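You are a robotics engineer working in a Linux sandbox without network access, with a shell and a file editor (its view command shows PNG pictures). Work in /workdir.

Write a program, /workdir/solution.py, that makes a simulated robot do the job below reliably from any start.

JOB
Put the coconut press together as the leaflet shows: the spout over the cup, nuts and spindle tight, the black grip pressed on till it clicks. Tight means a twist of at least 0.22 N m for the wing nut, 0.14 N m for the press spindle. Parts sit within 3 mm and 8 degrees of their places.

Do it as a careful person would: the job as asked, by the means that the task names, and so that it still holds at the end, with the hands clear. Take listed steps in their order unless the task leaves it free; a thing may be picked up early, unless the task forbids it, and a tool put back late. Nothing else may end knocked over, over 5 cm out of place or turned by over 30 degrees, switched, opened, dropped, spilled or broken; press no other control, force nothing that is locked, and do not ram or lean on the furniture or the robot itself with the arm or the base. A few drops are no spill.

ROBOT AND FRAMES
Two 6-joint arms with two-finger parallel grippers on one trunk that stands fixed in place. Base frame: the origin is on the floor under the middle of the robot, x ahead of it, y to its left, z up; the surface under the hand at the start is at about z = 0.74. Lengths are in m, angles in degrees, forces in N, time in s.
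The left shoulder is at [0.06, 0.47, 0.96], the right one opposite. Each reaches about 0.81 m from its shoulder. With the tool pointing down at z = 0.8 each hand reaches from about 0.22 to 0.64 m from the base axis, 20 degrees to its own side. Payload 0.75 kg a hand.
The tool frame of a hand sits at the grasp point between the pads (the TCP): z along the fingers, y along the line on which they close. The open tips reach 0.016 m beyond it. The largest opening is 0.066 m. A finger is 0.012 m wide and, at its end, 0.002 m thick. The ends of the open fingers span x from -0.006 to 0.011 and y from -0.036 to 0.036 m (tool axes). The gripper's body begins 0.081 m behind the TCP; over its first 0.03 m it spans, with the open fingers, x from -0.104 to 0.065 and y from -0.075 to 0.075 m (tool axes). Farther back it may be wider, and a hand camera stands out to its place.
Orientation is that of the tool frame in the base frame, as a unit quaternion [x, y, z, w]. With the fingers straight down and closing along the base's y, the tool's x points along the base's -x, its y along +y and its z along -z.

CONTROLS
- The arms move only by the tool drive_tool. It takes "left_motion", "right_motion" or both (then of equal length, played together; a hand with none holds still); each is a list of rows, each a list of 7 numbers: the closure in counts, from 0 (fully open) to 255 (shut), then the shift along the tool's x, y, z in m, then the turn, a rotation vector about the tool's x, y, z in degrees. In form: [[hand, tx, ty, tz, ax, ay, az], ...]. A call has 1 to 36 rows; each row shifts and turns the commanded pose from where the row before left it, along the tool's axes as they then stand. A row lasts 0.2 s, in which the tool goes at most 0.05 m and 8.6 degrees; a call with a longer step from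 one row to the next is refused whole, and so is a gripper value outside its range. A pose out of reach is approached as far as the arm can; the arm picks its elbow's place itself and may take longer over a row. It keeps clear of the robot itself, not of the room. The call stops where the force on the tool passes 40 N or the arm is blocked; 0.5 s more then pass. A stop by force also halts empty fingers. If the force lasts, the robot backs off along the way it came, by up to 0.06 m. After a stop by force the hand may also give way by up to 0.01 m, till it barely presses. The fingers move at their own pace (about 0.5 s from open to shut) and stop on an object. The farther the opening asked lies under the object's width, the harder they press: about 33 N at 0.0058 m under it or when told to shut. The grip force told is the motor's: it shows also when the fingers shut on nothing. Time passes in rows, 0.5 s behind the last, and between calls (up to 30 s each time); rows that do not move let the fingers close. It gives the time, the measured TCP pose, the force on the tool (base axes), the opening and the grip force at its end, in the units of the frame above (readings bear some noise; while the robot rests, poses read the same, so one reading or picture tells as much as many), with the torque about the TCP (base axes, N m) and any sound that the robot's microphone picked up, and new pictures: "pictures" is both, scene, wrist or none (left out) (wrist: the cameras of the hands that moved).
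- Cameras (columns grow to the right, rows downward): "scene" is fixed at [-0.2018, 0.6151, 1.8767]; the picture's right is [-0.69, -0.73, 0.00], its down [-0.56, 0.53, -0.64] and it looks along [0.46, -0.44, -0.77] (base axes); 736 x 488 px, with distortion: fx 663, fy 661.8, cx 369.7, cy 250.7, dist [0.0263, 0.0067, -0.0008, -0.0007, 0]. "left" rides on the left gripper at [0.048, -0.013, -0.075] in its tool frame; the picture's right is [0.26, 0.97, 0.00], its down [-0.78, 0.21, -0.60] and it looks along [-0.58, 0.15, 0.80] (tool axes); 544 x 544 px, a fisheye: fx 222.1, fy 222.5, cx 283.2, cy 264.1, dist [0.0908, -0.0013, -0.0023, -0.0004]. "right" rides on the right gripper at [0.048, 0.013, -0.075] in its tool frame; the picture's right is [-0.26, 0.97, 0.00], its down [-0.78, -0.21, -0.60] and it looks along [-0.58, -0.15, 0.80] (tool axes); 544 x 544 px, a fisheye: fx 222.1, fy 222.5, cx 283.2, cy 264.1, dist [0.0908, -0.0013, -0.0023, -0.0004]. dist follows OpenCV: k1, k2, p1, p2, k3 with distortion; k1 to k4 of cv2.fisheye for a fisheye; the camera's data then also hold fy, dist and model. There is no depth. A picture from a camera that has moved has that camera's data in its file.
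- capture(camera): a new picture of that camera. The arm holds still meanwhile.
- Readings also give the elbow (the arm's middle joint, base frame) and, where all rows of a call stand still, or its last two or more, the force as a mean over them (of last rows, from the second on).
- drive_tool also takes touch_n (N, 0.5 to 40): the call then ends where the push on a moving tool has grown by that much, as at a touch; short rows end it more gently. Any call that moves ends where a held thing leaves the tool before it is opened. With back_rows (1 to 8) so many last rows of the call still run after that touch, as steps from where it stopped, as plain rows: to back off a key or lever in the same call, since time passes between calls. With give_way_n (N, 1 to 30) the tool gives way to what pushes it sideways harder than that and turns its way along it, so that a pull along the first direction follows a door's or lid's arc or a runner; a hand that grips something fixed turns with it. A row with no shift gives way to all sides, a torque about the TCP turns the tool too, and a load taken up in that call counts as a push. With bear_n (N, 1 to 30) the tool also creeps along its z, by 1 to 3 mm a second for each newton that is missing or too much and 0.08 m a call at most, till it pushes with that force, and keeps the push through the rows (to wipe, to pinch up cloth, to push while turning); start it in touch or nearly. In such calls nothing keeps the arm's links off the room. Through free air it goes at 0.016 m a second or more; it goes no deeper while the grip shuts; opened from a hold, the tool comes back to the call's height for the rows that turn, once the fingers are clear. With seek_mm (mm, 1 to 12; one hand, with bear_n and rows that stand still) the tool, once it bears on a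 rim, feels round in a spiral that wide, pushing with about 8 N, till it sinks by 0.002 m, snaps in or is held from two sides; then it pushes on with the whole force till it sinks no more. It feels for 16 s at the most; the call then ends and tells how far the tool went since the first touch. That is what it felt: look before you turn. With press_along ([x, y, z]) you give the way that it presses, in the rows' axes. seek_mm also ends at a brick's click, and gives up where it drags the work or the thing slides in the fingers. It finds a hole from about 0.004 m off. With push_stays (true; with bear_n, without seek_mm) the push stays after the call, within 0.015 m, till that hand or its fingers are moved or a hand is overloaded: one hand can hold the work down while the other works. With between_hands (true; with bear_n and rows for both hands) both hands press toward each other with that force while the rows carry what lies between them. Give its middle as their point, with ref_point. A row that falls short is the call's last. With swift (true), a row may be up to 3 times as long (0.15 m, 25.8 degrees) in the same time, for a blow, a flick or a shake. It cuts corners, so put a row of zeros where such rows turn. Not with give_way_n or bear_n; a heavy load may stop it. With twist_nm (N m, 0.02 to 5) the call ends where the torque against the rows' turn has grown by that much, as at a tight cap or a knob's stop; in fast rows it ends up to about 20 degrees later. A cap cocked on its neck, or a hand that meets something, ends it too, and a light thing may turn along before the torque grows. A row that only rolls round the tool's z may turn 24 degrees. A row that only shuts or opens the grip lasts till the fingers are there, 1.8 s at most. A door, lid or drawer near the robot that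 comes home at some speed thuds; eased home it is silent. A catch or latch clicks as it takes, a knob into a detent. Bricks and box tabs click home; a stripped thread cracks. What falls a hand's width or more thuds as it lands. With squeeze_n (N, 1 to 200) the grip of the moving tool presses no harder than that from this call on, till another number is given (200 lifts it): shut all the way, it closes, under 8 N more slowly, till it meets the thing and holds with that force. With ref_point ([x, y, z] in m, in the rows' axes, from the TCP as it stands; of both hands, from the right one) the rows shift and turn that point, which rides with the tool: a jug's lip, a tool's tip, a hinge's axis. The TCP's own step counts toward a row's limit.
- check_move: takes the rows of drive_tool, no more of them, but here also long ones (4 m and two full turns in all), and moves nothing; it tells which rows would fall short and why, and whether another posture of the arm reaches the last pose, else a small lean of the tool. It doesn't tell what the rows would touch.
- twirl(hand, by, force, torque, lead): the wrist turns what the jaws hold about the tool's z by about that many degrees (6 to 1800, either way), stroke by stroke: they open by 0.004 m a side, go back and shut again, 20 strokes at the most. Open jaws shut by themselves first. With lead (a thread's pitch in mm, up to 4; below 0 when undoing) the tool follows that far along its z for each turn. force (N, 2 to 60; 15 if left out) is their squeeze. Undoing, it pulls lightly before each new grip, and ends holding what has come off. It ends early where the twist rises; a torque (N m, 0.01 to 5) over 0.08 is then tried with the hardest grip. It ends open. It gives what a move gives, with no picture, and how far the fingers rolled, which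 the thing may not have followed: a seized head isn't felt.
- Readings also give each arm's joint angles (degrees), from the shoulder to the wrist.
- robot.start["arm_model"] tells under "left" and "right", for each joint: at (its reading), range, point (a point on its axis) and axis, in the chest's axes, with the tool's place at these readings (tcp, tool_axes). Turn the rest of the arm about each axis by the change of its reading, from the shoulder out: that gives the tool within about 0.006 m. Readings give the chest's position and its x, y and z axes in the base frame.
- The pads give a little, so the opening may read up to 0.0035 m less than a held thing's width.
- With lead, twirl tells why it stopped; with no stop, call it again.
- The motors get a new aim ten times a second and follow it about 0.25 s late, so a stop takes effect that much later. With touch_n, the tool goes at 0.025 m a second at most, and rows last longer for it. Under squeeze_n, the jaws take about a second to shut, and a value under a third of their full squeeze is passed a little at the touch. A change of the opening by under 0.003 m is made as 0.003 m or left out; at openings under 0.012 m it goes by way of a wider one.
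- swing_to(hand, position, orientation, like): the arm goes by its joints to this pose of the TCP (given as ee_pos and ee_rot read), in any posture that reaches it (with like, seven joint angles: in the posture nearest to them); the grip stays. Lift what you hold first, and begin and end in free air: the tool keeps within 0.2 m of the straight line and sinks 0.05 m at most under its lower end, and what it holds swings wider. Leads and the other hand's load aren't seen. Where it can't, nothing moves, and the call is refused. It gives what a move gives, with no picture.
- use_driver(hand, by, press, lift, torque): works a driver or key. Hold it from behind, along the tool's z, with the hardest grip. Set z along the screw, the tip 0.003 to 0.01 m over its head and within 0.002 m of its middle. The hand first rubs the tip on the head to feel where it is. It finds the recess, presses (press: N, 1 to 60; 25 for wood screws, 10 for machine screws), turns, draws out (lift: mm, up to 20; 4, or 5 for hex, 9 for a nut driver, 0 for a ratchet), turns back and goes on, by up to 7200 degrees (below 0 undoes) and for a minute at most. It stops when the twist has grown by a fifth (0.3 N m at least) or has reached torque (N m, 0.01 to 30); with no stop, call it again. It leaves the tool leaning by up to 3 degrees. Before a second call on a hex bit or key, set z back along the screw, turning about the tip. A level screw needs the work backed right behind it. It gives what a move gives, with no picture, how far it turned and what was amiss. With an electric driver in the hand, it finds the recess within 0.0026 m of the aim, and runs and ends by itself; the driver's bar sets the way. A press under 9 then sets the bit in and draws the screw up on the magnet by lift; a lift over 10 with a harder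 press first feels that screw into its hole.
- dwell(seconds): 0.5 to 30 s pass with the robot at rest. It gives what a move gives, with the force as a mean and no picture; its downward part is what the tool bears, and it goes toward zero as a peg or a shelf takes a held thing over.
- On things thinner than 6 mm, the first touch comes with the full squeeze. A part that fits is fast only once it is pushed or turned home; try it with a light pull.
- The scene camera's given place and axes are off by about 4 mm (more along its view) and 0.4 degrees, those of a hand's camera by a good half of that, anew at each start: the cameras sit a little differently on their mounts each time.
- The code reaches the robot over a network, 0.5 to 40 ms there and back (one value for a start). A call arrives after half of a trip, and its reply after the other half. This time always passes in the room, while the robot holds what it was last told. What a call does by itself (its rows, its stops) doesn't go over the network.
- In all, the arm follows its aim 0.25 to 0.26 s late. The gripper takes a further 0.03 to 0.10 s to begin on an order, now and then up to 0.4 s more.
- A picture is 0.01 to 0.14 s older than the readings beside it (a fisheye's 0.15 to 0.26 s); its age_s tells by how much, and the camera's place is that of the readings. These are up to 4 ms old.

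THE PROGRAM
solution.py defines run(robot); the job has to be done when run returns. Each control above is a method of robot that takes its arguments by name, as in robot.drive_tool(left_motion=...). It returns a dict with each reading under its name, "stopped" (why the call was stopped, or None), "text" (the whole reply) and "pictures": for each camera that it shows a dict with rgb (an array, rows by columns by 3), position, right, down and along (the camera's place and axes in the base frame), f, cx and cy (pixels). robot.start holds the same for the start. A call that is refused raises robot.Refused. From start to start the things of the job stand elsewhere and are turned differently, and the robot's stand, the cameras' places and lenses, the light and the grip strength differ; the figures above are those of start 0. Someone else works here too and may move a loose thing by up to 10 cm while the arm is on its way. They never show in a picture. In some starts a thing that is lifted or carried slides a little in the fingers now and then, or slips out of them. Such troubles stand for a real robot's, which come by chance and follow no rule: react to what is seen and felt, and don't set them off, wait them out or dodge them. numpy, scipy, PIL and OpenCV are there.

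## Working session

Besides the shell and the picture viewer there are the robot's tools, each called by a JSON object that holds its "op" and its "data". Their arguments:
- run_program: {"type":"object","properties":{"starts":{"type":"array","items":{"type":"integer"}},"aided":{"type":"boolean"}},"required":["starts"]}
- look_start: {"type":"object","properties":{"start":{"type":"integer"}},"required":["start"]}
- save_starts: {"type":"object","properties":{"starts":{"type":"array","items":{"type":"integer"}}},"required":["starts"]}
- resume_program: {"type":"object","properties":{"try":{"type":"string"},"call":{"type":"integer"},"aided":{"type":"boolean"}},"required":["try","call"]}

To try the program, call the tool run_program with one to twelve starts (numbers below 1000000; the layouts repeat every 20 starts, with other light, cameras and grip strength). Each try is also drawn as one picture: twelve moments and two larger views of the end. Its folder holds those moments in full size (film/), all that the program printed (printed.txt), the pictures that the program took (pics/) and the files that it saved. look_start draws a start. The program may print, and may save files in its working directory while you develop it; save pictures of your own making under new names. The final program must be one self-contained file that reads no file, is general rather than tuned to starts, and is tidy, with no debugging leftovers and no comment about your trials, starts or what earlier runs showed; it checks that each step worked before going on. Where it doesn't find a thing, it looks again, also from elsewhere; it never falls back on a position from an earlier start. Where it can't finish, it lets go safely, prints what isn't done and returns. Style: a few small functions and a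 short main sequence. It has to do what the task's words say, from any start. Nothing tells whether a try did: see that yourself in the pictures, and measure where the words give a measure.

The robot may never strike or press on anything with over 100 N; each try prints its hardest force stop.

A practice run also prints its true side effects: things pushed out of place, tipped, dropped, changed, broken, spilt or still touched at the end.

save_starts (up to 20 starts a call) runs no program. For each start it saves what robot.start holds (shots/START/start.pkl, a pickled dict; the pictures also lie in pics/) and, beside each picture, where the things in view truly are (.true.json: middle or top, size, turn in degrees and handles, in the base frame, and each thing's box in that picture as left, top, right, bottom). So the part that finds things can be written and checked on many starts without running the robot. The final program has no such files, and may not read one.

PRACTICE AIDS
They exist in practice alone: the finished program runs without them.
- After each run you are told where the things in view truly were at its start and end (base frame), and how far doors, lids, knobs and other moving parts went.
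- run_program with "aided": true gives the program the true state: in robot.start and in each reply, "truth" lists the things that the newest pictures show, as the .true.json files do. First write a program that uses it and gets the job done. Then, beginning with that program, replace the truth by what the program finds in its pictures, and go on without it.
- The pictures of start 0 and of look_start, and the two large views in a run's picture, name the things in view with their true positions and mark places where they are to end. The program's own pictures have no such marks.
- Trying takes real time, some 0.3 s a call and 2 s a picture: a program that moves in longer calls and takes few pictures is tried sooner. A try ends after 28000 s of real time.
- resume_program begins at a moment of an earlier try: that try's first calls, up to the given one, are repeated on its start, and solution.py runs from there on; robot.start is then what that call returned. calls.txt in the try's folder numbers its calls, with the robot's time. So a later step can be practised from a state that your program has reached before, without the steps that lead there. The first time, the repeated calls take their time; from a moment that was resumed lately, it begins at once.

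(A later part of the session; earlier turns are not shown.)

View /workdir/tmp/sc0.png

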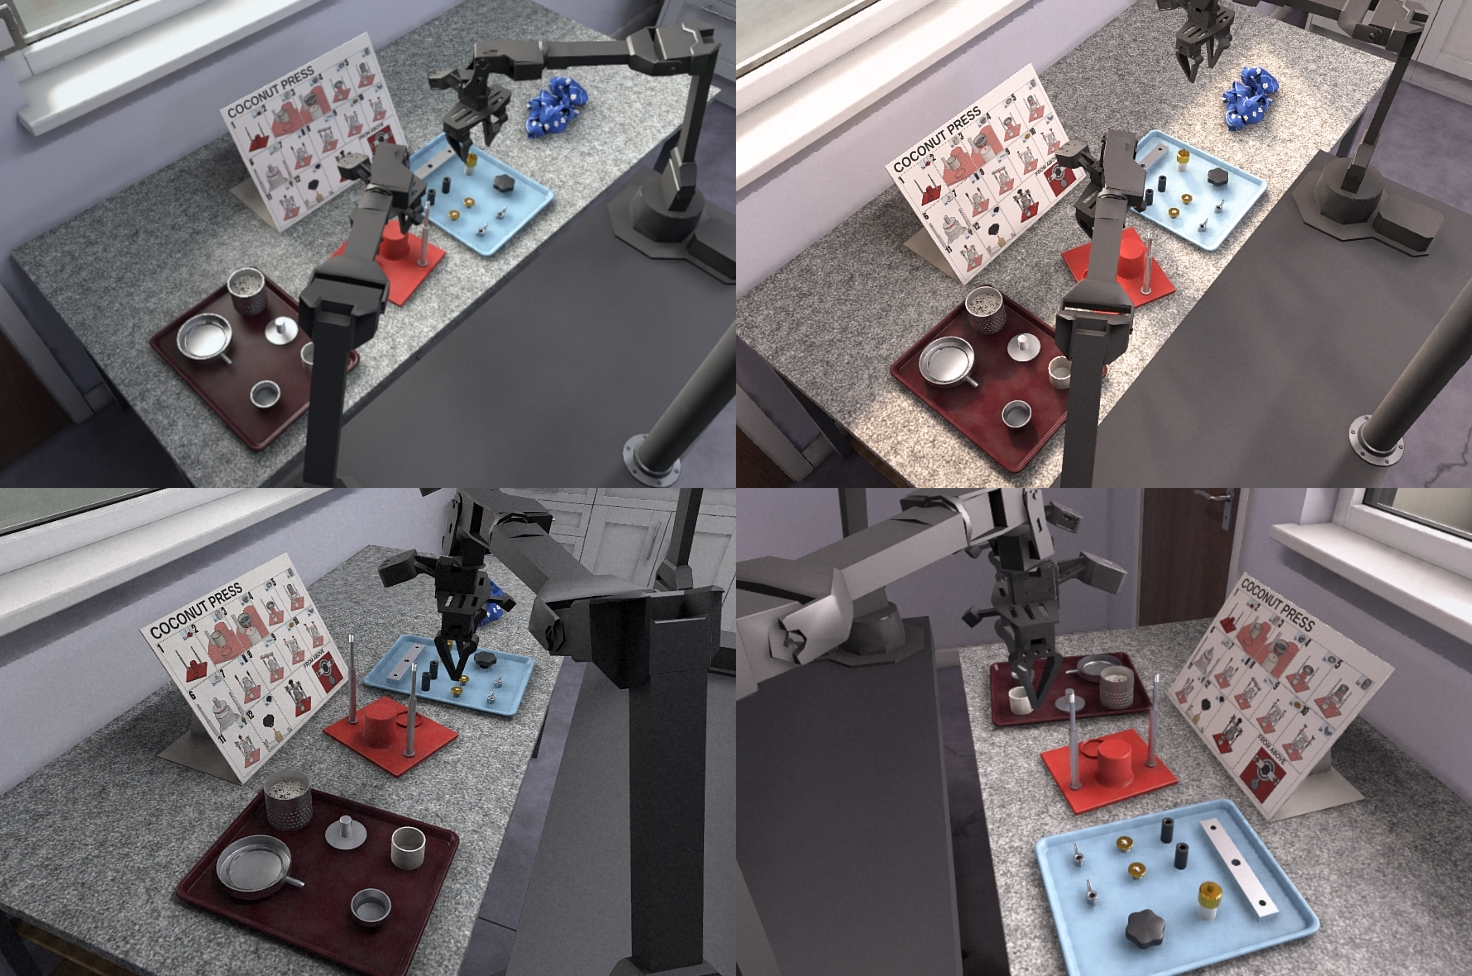

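View /workdir/tmp/sc4.png

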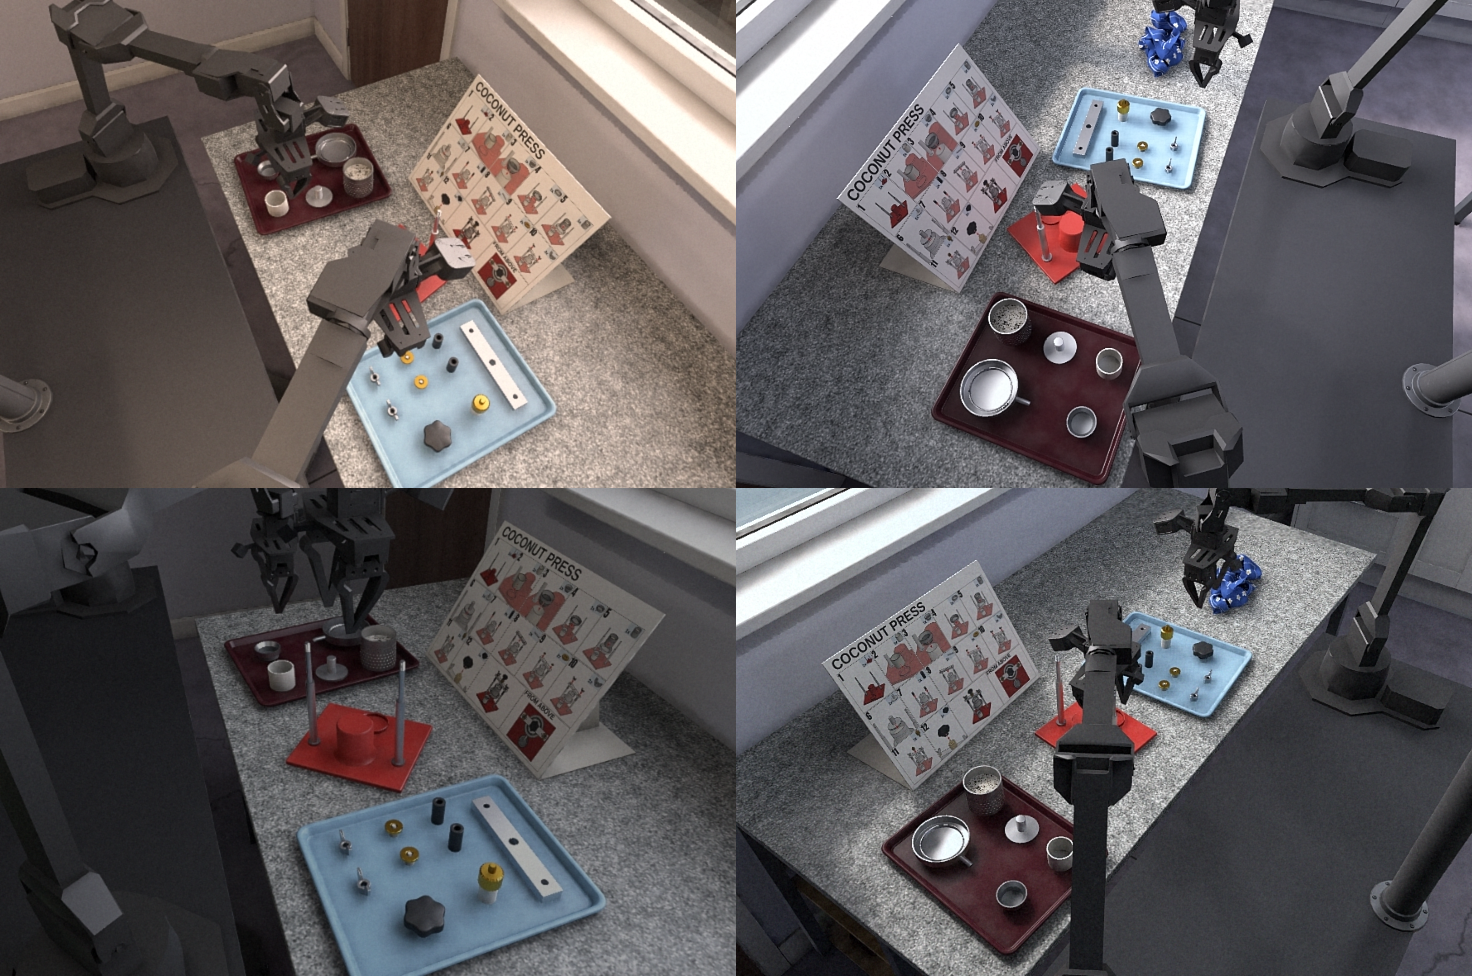

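View /workdir/tmp/sc8.png

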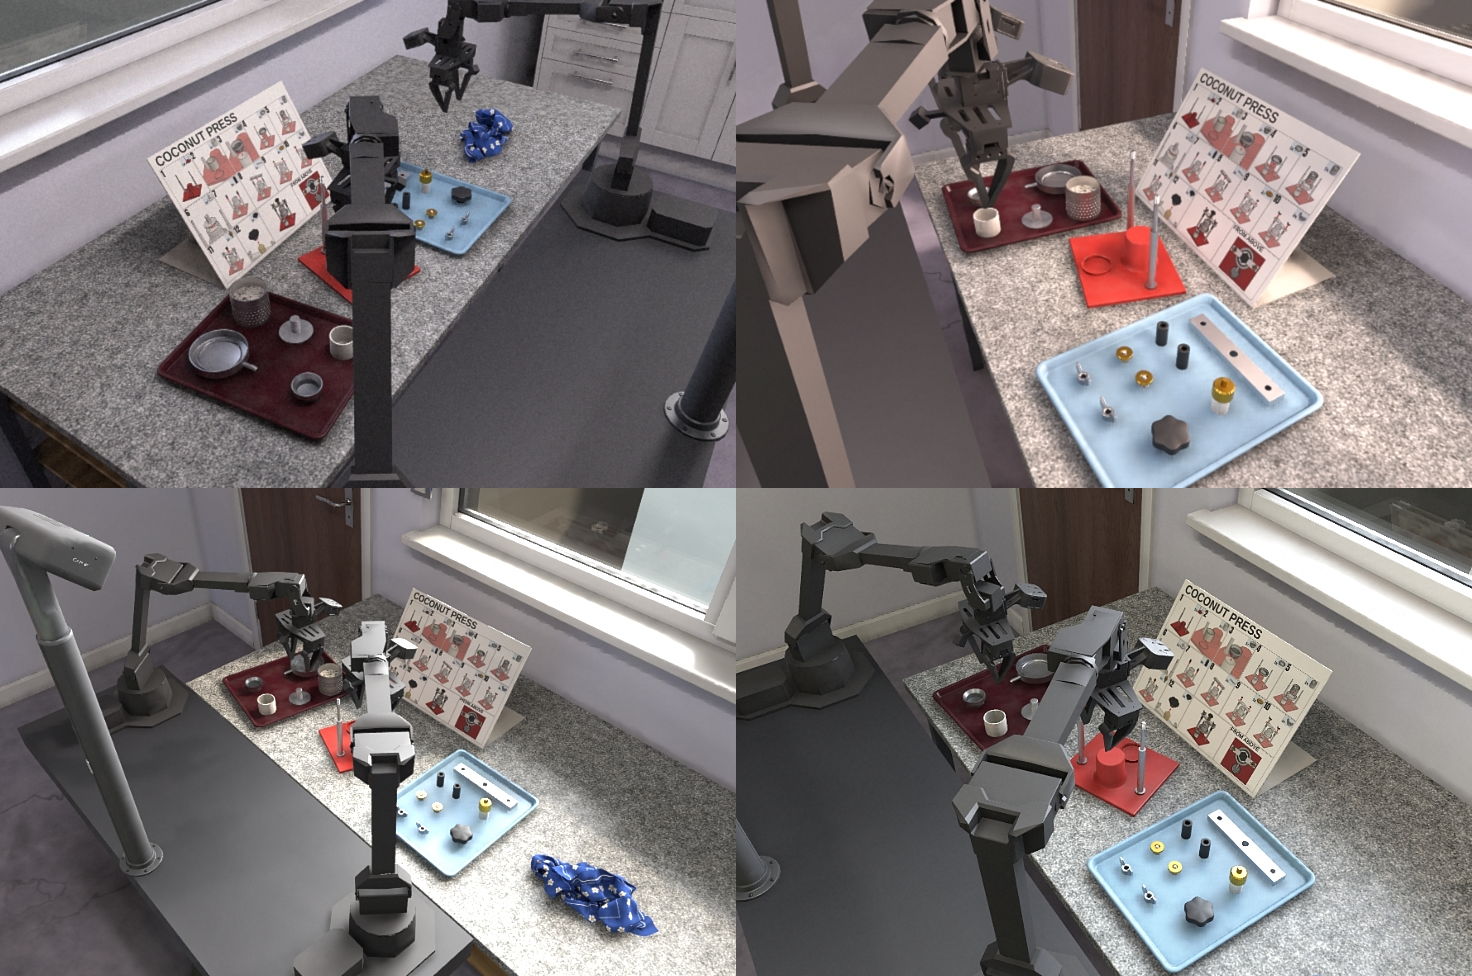

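View /workdir/tmp/sc12.png

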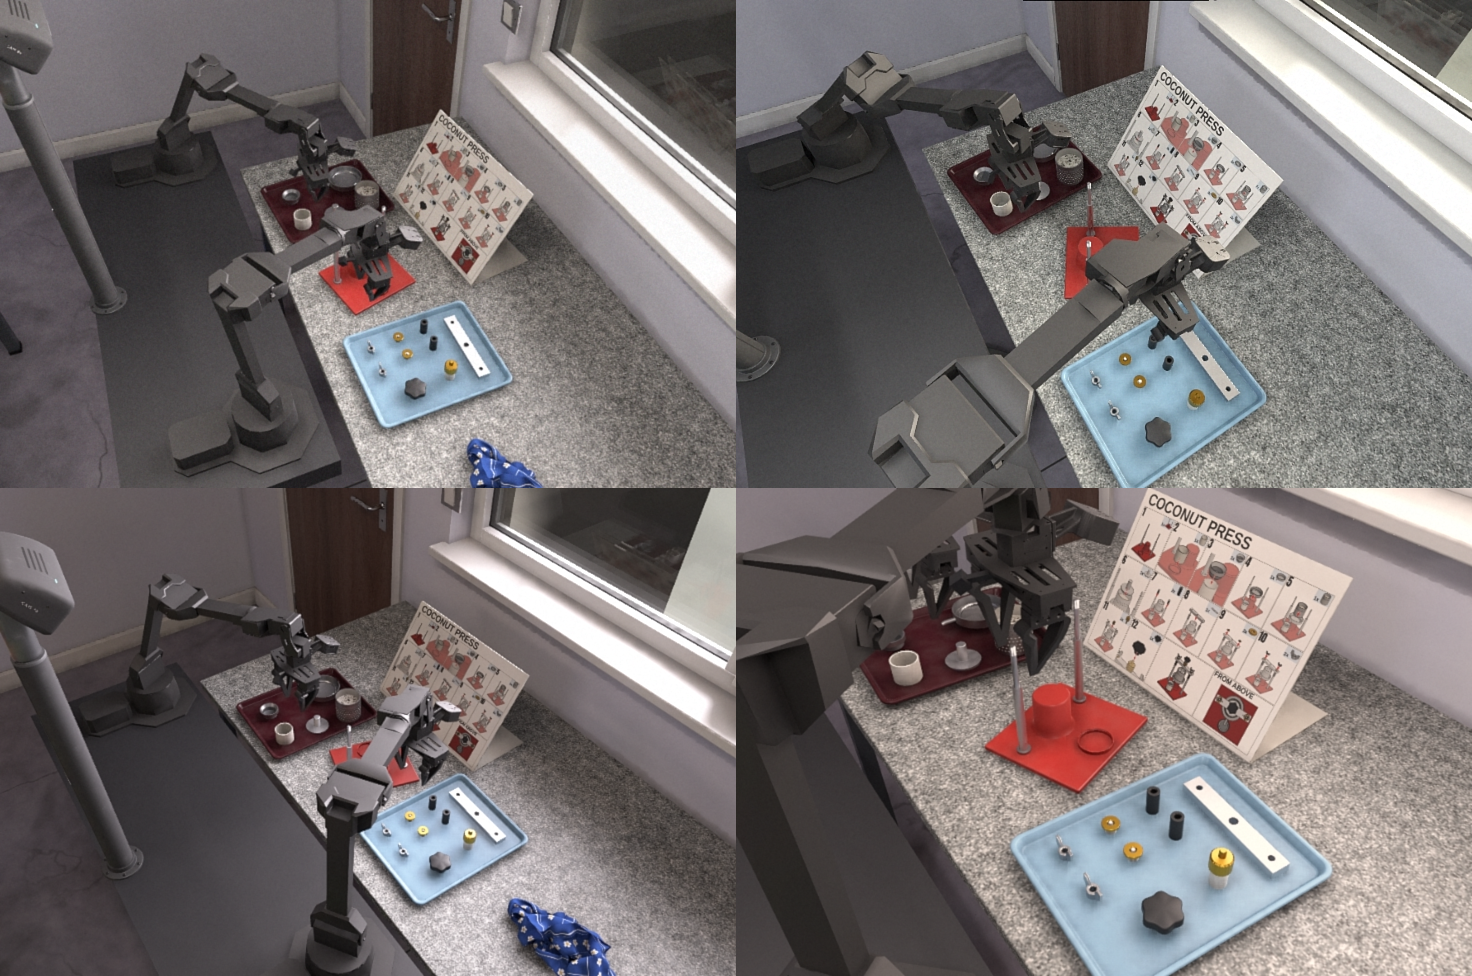

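View /workdir/tmp/sc16.png

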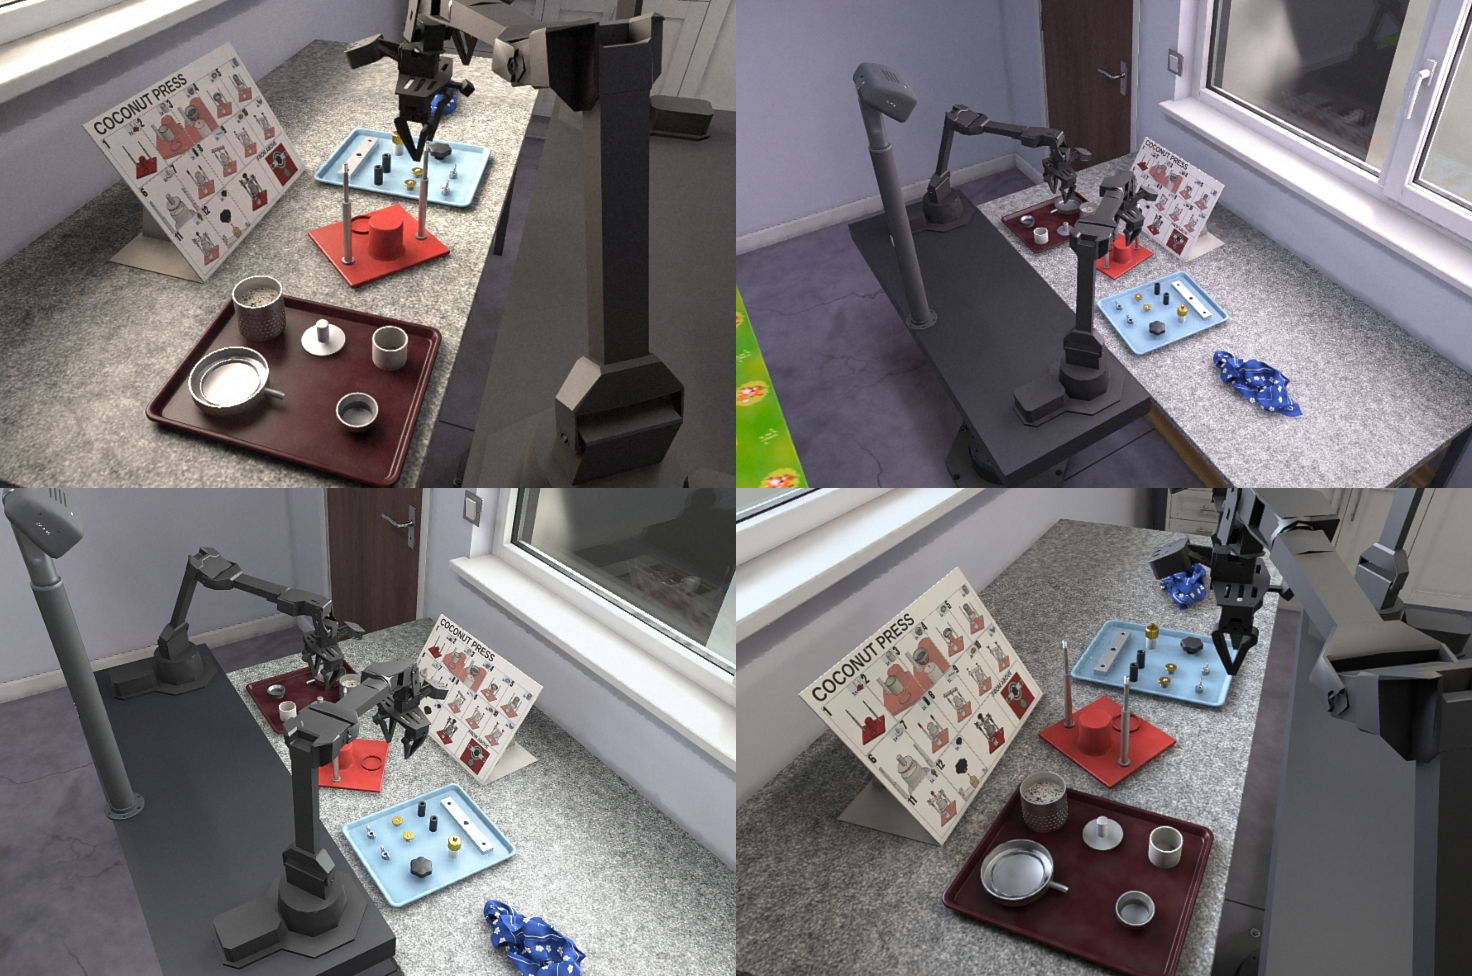

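```bash
cd /workdir; python3 -c "
import json
names=set()
for i in range(20):
    T={}
    for c in ['scene','left','right']:
        for x in json.load(open(f'shots/{i}/pics/000_{c}.true.json'))['things']:
            T.setdefault(x['name'],x); names.add(x['name'])
    print(i,*[(n,T[n]['centre'][:2],T[n]['yaw']) for n in ['press frame','milk cup','cross bar','basket tray','fittings tray'] if n in T])
    for n in T:
        if n not in ['press frame','milk cup','milk strainer','drip pan','press basket','plunger','post spacer','cross bar','thick washer','wing nut','press spindle','star grip','fittings tray','basket tray']: print('      ',T[n])
print(names)
"
```

```text
0 ('press frame', [0.437, -0.037], -169.0) ('milk cup', [0.344, 0.246], -87.0) ('cross bar', [0.565, -0.313], -87.0) ('fittings tray', [0.455, -0.318], -87.0)
1 ('press frame', [0.381, -0.081], 153.0) ('milk cup', [0.316, 0.187], -91.0) ('cross bar', [0.52, -0.38], -90.0) ('fittings tray', [0.41, -0.38], -90.0)
2 ('press frame', [0.495, -0.08], -21.0) ('milk cup', [0.352, 0.203], -89.0) ('cross bar', [0.565, -0.356], -89.0) ('fittings tray', [0.455, -0.358], -89.0)
3 ('press frame', [0.46, 0.016], -172.0) ('milk cup', [0.343, 0.263], -95.0) ('cross bar', [0.577, -0.262], -89.0) ('fittings tray', [0.467, -0.264], -89.0)
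4 ('press frame', [0.506, -0.003], -165.0) ('milk cup', [0.335, 0.28], -94.0) ('cross bar', [0.584, -0.27], -89.0) ('fittings tray', [0.474, -0.273], -89.0)
5 ('press frame', [0.512, -0.136], 60.0) ('milk cup', [0.319, 0.122], -90.0) ('cross bar', [0.575, -0.44], -84.0) ('basket tray', [0.425, 0.186], -90.0)
6 ('press frame', [0.441, -0.081], 140.0) ('milk cup', [0.357, 0.148], -84.0) ('cross bar', [0.564, -0.368], -89.0) ('basket tray', [0.455, 0.224], -84.0)
7 ('press frame', [0.459, -0.091], -6.0) ('milk cup', [0.319, 0.206], -94.0) ('cross bar', [0.572, -0.377], -85.0) ('basket tray', [0.427, 0.264], -94.0)
8 ('press frame', [0.475, -0.111], -17.0) ('milk cup', [0.359, 0.11], -82.0) ('cross bar', [0.578, -0.388], -91.0) ('fittings tray', [0.468, -0.387], -91.0)
9 ('press frame', [0.527, 0.025], -103.0) ('milk cup', [0.326, 0.244], -93.0) ('cross bar', [0.576, -0.252], -85.0) ('fittings tray', [0.467, -0.261], -85.0)
10 ('press frame', [0.452, 0.031], 159.0) ('milk cup', [0.34, 0.322], -101.0) ('cross bar', [0.57, -0.306], -89.0) ('fittings tray', [0.46, -0.307], -89.0)
11 ('press frame', [0.493, -0.069], 110.0) ('milk cup', [0.337, 0.193], -86.0) ('cross bar', [0.575, -0.374], -91.0) ('fittings tray', [0.465, -0.372], -91.0)
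12 ('press frame', [0.436, -0.092], 14.0) ('milk cup', [0.34, 0.172], -85.0) ('cross bar', [0.577, -0.397], -90.0) ('fittings tray', [0.467, -0.398], -90.0)
13 ('press frame', [0.499, -0.081], 62.0) ('milk cup', [0.349, 0.184], -83.0) ('cross bar', [0.568, -0.399], -88.0) ('fittings tray', [0.458, -0.404], -88.0)
14 ('press frame', [0.463, -0.008], 163.0) ('milk cup', [0.318, 0.22], -92.0) ('cross bar', [0.576, -0.298], -92.0) ('fittings tray', [0.467, -0.295], -92.0)
15 ('press frame', [0.489, -0.09], 21.0) ('milk cup', [0.344, 0.203], -94.0) ('cross bar', [0.566, -0.385], -94.0) ('basket tray', [0.453, 0.261], -94.0)
16 ('press frame', [0.426, 0.015], 48.0) ('milk cup', [0.32, 0.274], -88.0) ('cross bar', [0.57, -0.28], -90.0) ('fittings tray', [0.46, -0.28], -90.0)
17 ('press frame', [0.5, 0.028], -169.0) ('milk cup', [0.328, 0.253], -89.0) ('cross bar', [0.566, -0.303], -96.0) ('fittings tray', [0.457, -0.292], -96.0)
18 ('press frame', [0.372, -0.032], 54.0) ('milk cup', [0.298, 0.239], -90.0) ('cross bar', [0.513, -0.365], -90.0) ('fittings tray', [0.403, -0.364], -90.0)
19 ('press frame', [0.498, -0.072], -28.0) ('milk cup', [0.33, 0.16], -93.0) ('cross bar', [0.578, -0.368], -91.0) ('fittings tray', [0.468, -0.366], -91.0)
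{'basket tray', 'press basket', 'fittings tray', 'plunger', 'press spindle', 'post spacer', 'star grip', 'wing nut', 'press frame', 'cross bar', 'thick washer', 'milk cup', 'drip pan', 'milk strainer'}
```

```bash
cd /workdir; cat > dev.py <<'EOF'
import numpy as np, cv2, json, pickle
from PIL import Image
def load(path):
    p=json.load(open(path[:-4]+'.json'))
    for k in ('position','right','down','along','dist'): p[k]=np.array(p[k],float)
    p['rgb']=np.array(Image.open(path).convert('RGB'))
    return p
def axes(p):
    M=np.array([p['right'],p['down'],p['along']],float).T
    u,_,vt=np.linalg.svd(M); return u@vt
def proj_cam(p,Q):
    Q=np.asarray(Q,float); d=p['dist']
    if p['model']=='fisheye':
        r=np.hypot(Q[...,0],Q[...,1])+1e-12; th=np.arctan2(r,Q[...,2]); t2=th*th
        s=th*(1+t2*(d[0]+t2*(d[1]+t2*(d[2]+t2*d[3]))))/r
        x,y=Q[...,0]*s,Q[...,1]*s
    else:
        a,b=Q[...,0]/Q[...,2],Q[...,1]/Q[...,2]; r2=a*a+b*b
        k=1+r2*(d[0]+r2*(d[1]+r2*d[4]))
        x=a*k+2*d[2]*a*b+d[3]*(r2+2*a*a); y=b*k+d[2]*(r2+2*b*b)+2*d[3]*a*b
    return np.stack([p['f']*x+p['cx'],p['fy']*y+p['cy']],-1)
def proj(p,P): return proj_cam(p,(np.asarray(P,float)-p['position'])@axes(p))
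def ray_cam(p,uv):
    uv=np.asarray(uv,float); x=(uv[...,0]-p['cx'])/p['f']; y=(uv[...,1]-p['cy'])/p['fy']; d=p['dist']
    if p['model']=='fisheye':
        rd=np.hypot(x,y)+1e-12; th=rd.copy()
        for _ in range(30):
            t2=th*th; th=rd/(1+t2*(d[0]+t2*(d[1]+t2*(d[2]+t2*d[3]))))
        return np.stack([x/rd*np.sin(th),y/rd*np.sin(th),np.cos(th)],-1)
    a,b=x,y
    for _ in range(10):
        r2=a*a+b*b;k=1+r2*(d[0]+r2*(d[1]+r2*d[4]))
        a,b=(x-2*d[2]*a*b-d[3]*(r2+2*a*a))/k,(y-d[2]*(r2+2*b*b)-2*d[3]*a*b)/k
    v=np.stack([a,b,np.ones_like(a)],-1); return v/np.linalg.norm(v,axis=-1,keepdims=True)
def ray(p,uv): return ray_cam(p,uv)@axes(p).T
def hit(p,uv,z):
    d=ray(p,uv); return p['position']+d*((z-p['position'][2])/d[...,2])[...,None]
def virt(p,target,fov=40,n=800,up=(0,0,1)):
    a=np.asarray(target,float)-p['position']; a/=np.linalg.norm(a)
    r=np.cross(a,up); r/=np.linalg.norm(r); d=np.cross(a,r)
    t=np.tan(np.radians(fov/2))*np.linspace(-1,1,n); X,Y=np.meshgrid(t,t)
    uv=proj(p,p['position']+a+X[...,None]*r+Y[...,None]*d).astype(np.float32)
    return cv2.remap(p['rgb'],uv[...,0],uv[...,1],cv2.INTER_CUBIC)
def plane(p,o,ex,ey,w,h,s):
    X,Y=np.meshgrid(np.arange(w)*s,np.arange(h)*s)
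    uv=proj(p,np.asarray(o)+X[...,None]*np.asarray(ex)+Y[...,None]*np.asarray(ey)).astype(np.float32)
    return cv2.remap(p['rgb'],uv[...,0],uv[...,1],cv2.INTER_CUBIC)
def save(im,path): Image.fromarray(np.ascontiguousarray(im)).save(path)
EOF
python3 -c "
from dev import *
p=load('shots/15/pics/000_scene.png')
im=cv2.resize(p['rgb'][0:290,330:640],None,fx=4,fy=4,interpolation=cv2.INTER_CUBIC); save(im,'tmp/a.png')
print(hit(p,np.array([[348,160.],[516,272.]]),0.742))
p=load('shots/2/pics/000_scene.png')
print(hit(p,np.array([[240,294.],[355,187.]]),0.742))
p=load('shots/0/pics/000_scene.png')
print(hit(p,np.array([[268,228.]]),0.742))
"
```

```text
[[ 0.64856097  0.10266612  0.742     ]
 [ 0.6834018  -0.30060283  0.742     ]]
[[ 0.69134443  0.15479619  0.742     ]
 [ 0.66912341 -0.27114494  0.742     ]]
[[0.68788466 0.09176691 0.742     ]]
```

View /workdir/tmp/a.png

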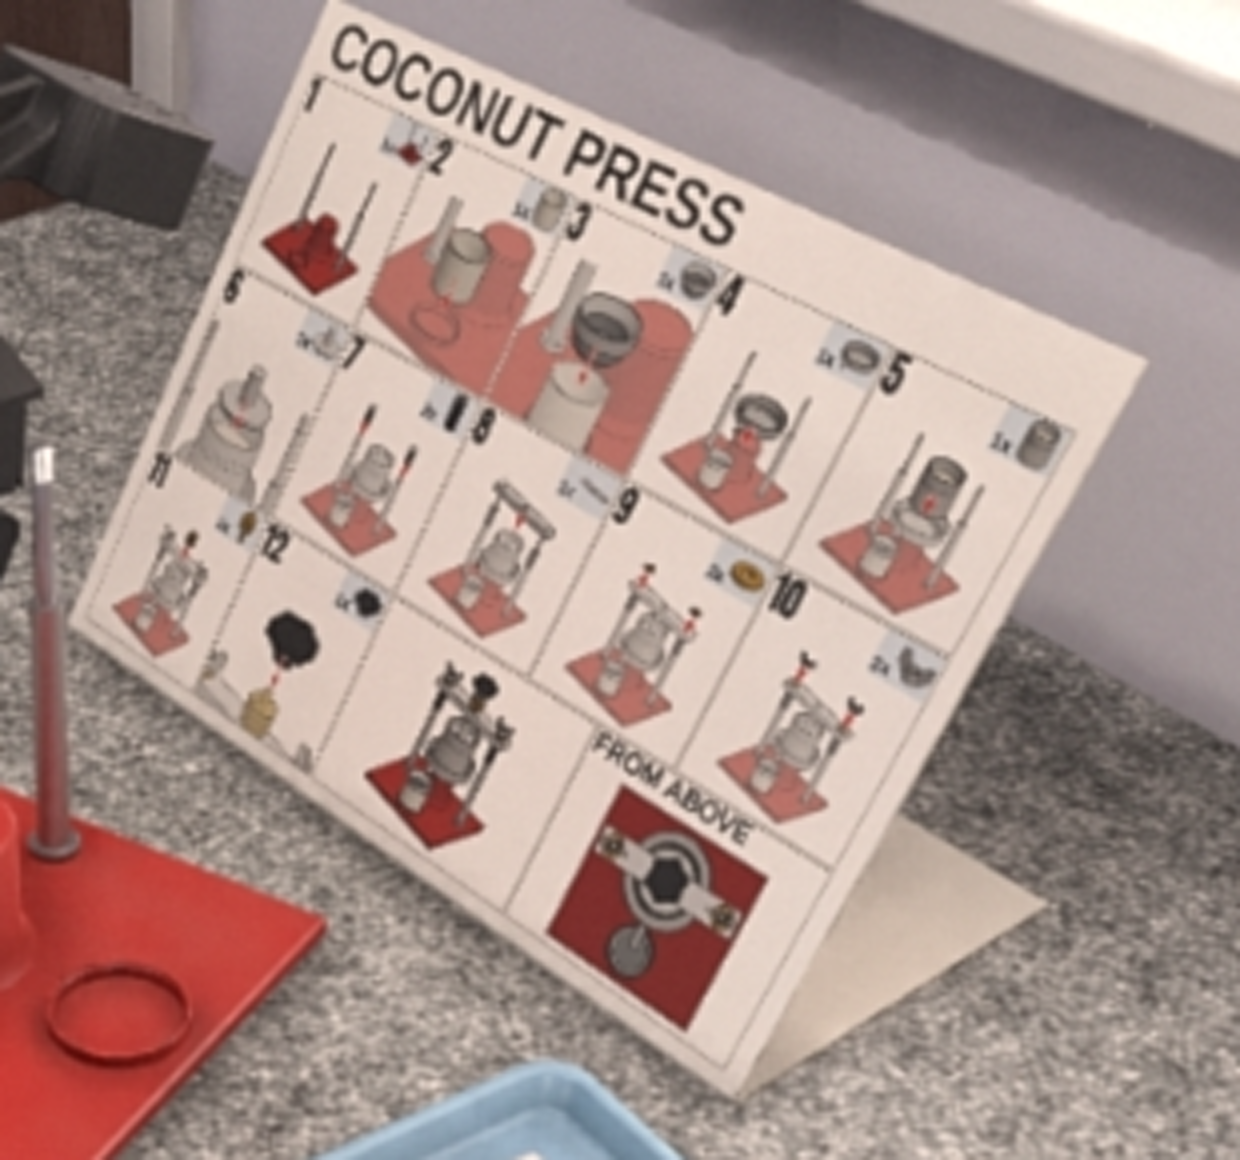

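```bash
cd /workdir; cat > solution.py <<'EOF'
import numpy as np, pickle
from scipy.spatial.transform import Rotation as Rot
DOWN=np.diag([-1.,1,-1])
LOG=[]
def ori(yaw=0,pitch=0):
    return Rot.from_euler('z',yaw,degrees=True).as_matrix()@Rot.from_euler('y',-pitch,degrees=True).as_matrix()@DOWN
class Arm:
    def __init__(s,robot,name):
        s.r=robot;s.n=name;s.last=robot.start;s.p,s.R=s.read(robot.start);s.g=0
    def read(s,r): return np.array(r[s.n+'_ee_pos']),Rot.from_quat(r[s.n+'_ee_rot']).as_matrix()
    def go(s,p,R,pic=True,step=0.03):
        p=np.array(p,float);rv=Rot.from_matrix(s.R.T@R).as_rotvec(degrees=True)
        n=int(max(1,np.ceil(np.linalg.norm(p-s.p)/step),np.ceil(np.linalg.norm(rv)/8)))
        rows=[];Rc=s.R
        for i in range(n):
            rows.append([s.g,*(Rc.T@(p-s.p)/n),*(rv/n)]);Rc=Rc@Rot.from_rotvec(rv/n,degrees=True).as_matrix()
        rows+=[[s.g,0,0,0,0,0,0]]*2
        r=s.r.drive_tool(**{s.n+'_motion':[[float(v) for v in x] for x in rows]},pictures='wrist' if pic else 'none')
        s.p,s.R=p,R
        q,Q=s.read(r)
        print(s.n,'cmd',p.round(3),'err mm',((q-p)*1e3).round(1),'deg',Rot.from_matrix(Q@R.T).as_rotvec(degrees=True).round(2),r['stopped'],r[s.n+'_ft_force'],r[s.n+'_joint angles'])
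        LOG.append({k:(v if k!='pictures' else {c:{a:b for a,b in x.items() if a!='rgb'} for c,x in v.items()}) for k,v in r.items()})
        return r
def run(robot):
    L,R=Arm(robot,'left'),Arm(robot,'right')
    L.go(L.p+[0,0,0.08],ori(),False)
    r=L.go([0.42,0.30,1.0],ori()); print(r['text']); print(r.keys())
    R.go([0.42,-0.32,1.0],ori())
    L.go([0.42,0.30,0.90],ori())
    for p in [[0.38,0.25,0.83],[0.385,0.365,0.82],[0.55,0.37,0.83],[0.55,0.37,0.86],[0.57,0.25,0.86],[0.47,0.25,0.86],[0.47,0.25,0.82]]:
        L.go(p,ori())
    L.go([0.42,0.30,0.90],ori(),False)
    L.go([0.30,0.36,0.90],ori(),False)
    L.go([0.34,0.36,0.82],ori(0,20))
    L.go([0.34,0.36,0.95],ori(0,0),False)
    R.go([0.42,-0.32,0.90],ori())
    for p in [[0.36,-0.28,0.80],[0.43,-0.26,0.80],[0.50,-0.26,0.82],[0.57,-0.31,0.81],[0.57,-0.31,0.85],[0.51,-0.38,0.84],[0.41,-0.39,0.84],[0.41,-0.39,0.80]]:
        R.go(p,ori())
    R.go([0.42,-0.32,1.03],ori(),False)
    R.go([0.40,-0.04,1.03],ori())
    R.go([0.45,-0.04,0.99],ori())
    R.go([0.45,-0.04,0.99],ori(45))
    R.go([0.45,-0.04,0.99],ori(90))
    R.go([0.45,-0.04,1.03],ori(0),False)
    for y in [0.02,-0.1,-0.22]:
        R.go([0.66,y,1.0],ori(0,20))
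    R.go([0.66,-0.22,0.90],ori(0,25))
    R.go([0.64,-0.1,0.90],ori(0,25))
    R.go([0.64,-0.1,1.05],ori(0,25),False)
    R.go([0.42,-0.32,1.05],ori(),False)
    pickle.dump(LOG,open('log.pkl','wb'))
EOF
```

```text
(no output)
```

{"op": "run_program", "data": {"starts": [0], "aided": true}}

```text
start 0: the program ran to its end; ended at 63 s after 37 calls; force stops 0; side effects: none; picture: runs/002_start0/film.png
truly, at the start (base frame, m): press frame middle [0.437, -0.037, 0.842], turned -169.0 degrees; milk cup middle [0.344, 0.246, 0.764], turned -87.0 degrees; milk strainer middle [0.349, 0.362, 0.755], turned -87.0 degrees; drip pan middle [0.516, 0.371, 0.757], turned -87.0 degrees; press basket middle [0.549, 0.249, 0.778], turned -87.0 degrees; plunger middle [0.447, 0.248, 0.762], turned -87.0 degrees; post spacer middle [0.486, -0.232, 0.763], turned -87.0 degrees; post spacer middle [0.488, -0.287, 0.763], turned -87.0 degrees; cross bar middle [0.565, -0.313, 0.75], turned -87.0 degrees; thick washer middle [0.416, -0.235, 0.757], turned -87.0 degrees; thick washer middle [0.418, -0.29, 0.757], turned -87.0 degrees; wing nut middle [0.341, -0.243, 0.754], turned -87.0 degrees; wing nut middle [0.344, -0.315, 0.754], turned -87.0 degrees; press spindle middle [0.492, -0.377, 0.776], turned -87.0 degrees; star grip middle [0.398, -0.391, 0.757], turned -87.0 degrees; fittings tray middle [0.455, -0.318, 0.755], turned -87.0 degrees
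truly, at the end (base frame, m): press frame middle [0.431, -0.033, 0.842], turned -166.0 degrees; milk cup middle [0.344, 0.246, 0.764], turned -87.0 degrees; milk strainer middle [0.352, 0.309, 0.755], turned -90.0 degrees; drip pan middle [0.516, 0.371, 0.757], turned -87.0 degrees; press basket middle [0.549, 0.249, 0.778], turned -87.0 degrees; plunger middle [0.447, 0.248, 0.762], turned -87.0 degrees; post spacer middle [0.486, -0.232, 0.763], turned -87.0 degrees; post spacer middle [0.488, -0.287, 0.763], turned -87.0 degrees; cross bar middle [0.565, -0.313, 0.75], turned -87.0 degrees; thick washer middle [0.416, -0.235, 0.757], turned -87.0 degrees; thick washer middle [0.418, -0.29, 0.757], turned -87.0 degrees; wing nut middle [0.341, -0.243, 0.754], turned -87.0 degrees; wing nut middle [0.344, -0.315, 0.754], turned -87.0 degrees; press spindle middle [0.492, -0.377, 0.776], turned -87.0 degrees; star grip middle [0.398, -0.391, 0.757], turned -87.0 degrees; basket tray middle [0.446, 0.316, 0.748], turned -87.0 degrees
7.1, 17.3]
right cmd [ 0.57 -0.31  0.85] err mm [ -5.2  -1.2 -15.5] deg [-0.11  1.72 -0.11] None [0.6, 0.9, -1.5] [17.3, 44.2, 0.0, 65.1, 0.5, 72.4, 17.2]
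right cmd [ 0.51 -0.38  0.84] err mm [-3.5  1.4 -9. ] deg [ 0.34  1.15 -0.11] None [4.8, 1.5, -1.4] [11.3, 30.7, 0.0, 90.9, 0.6, 59.6, 11.0]
right cmd [ 0.41 -0.39  0.84] err mm [-0.7  0.2 -1.5] deg [0.34 0.8  0.  ] None [2.8, 0.6, -0.8] [12.7, 14.8, 0.0, 116.1, 0.7, 49.8, 12.2]
right cmd [ 0.41 -0.39  0.8 ] err mm [1.7 1.8 5.8] deg [ 0.57 -0.46  0.  ] None [0.5, -0.1, 1.4] [12.8, 19.0, 0.0, 117.8, 0.8, 42.7, 12.2]
right cmd [ 0.42 -0.32  1.03] err mm [-0.6 -0.7 -6.1] deg [0.23 1.03 0.  ] None [0.1, -0.3, -0.4] [22.3, 6.5, 0.0, 88.8, 0.6, 85.6, 22.2]
right cmd [ 0.4  -0.04  1.03] err mm [ 0.4 -7.9  3.4] deg [ 0.34 -0.46  0.23] None [-0.8, -1.0, -0.8] [51.1, 49.7, 0.0, 15.7, 0.0, 114.0, 50.9]
right cmd [ 0.45 -0.04  0.99] err mm [-41.6  -9.9  36.6] deg [ 0.34 -0.34 -0.11] None [-0.7, -0.5, 0.5] [50.3, 51.9, 0.0, 12.9, 0.0, 114.8, 50.4]
right cmd [ 0.45 -0.04  0.99] err mm [-40.8  -9.6  33.2] deg [ 0.19 -0.17 -0.23] None [-1.4, -2.1, -0.7] [50.3, 50.7, 0.0, 16.0, -0.1, 113.1, 5.4]
right cmd [ 0.45 -0.04  0.99] err mm [-40.4  -9.7  30.7] deg [-0.   -0.16 -0.16] None [-1.7, -1.8, 0.3] [50.3, 51.2, 0.0, 15.5, -0.1, 113.3, -39.6]
right cmd [ 0.45 -0.04  1.03] err mm [-41.5 -11.8 -14.2] deg [-0.5   1.37 78.87] None [-0.6, 0.0, 0.3] [50.3, 53.0, 0.0, 12.8, -0.3, 115.5, -28.8]
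right cmd [0.66 0.02 1.  ] err mm [-248.9  -67.4   12.2] deg [-13.86  17.23  77.86] None [1.2, 1.0, -1.1] [50.3, 54.1, 0.0, 11.3, 0.0, 115.0, -28.5]
right cmd [ 0.66 -0.1   1.  ] err mm [-249.1   52.6   10.8] deg [-13.86  17.48  77.87] None [0.4, 0.6, -1.1] [50.3, 54.2, 0.0, 11.6, 0.0, 115.0, -28.5]
right cmd [ 0.66 -0.22  1.  ] err mm [-248.8  172.9   10.7] deg [-13.87  17.35  77.95] None [1.1, 1.1, -1.7] [50.3, 54.3, 0.0, 11.3, 0.0, 115.0, -28.5]
right cmd [ 0.66 -0.22  0.9 ] err mm [-253.5  148.2   55.1] deg [-11.71  12.19  76.29] None [4.6, 7.4, 19.8] [47.7, 29.6, 0.0, 68.0, 3.5, 73.7, -30.2]
right cmd [ 0.64 -0.1   0.9 ] err mm [-355.    23.3   27.9] deg [-13.95  16.94  77.9 ] None [2.5, 3.5, 0.0] [59.6, 19.0, 0.0, 90.0, 1.6, 66.6, -19.9]
right cmd [ 0.64 -0.1   1.05] err mm [-346.5   70.9   27.7] deg [-13.57  15.83  77.91] None [-2.7, -4.1, -2.1] [61.6, 27.0, 0.0, 48.3, 1.3, 99.1, -16.9]
right cmd [ 0.42 -0.32  1.05] err mm [ -0.6 123.4  75. ] deg [-7.7   7.08 78.4 ] None [-4.5, -4.3, -5.8] [40.3, 31.5, 0.0, 31.3, -8.4, 123.7, -42.6]
```

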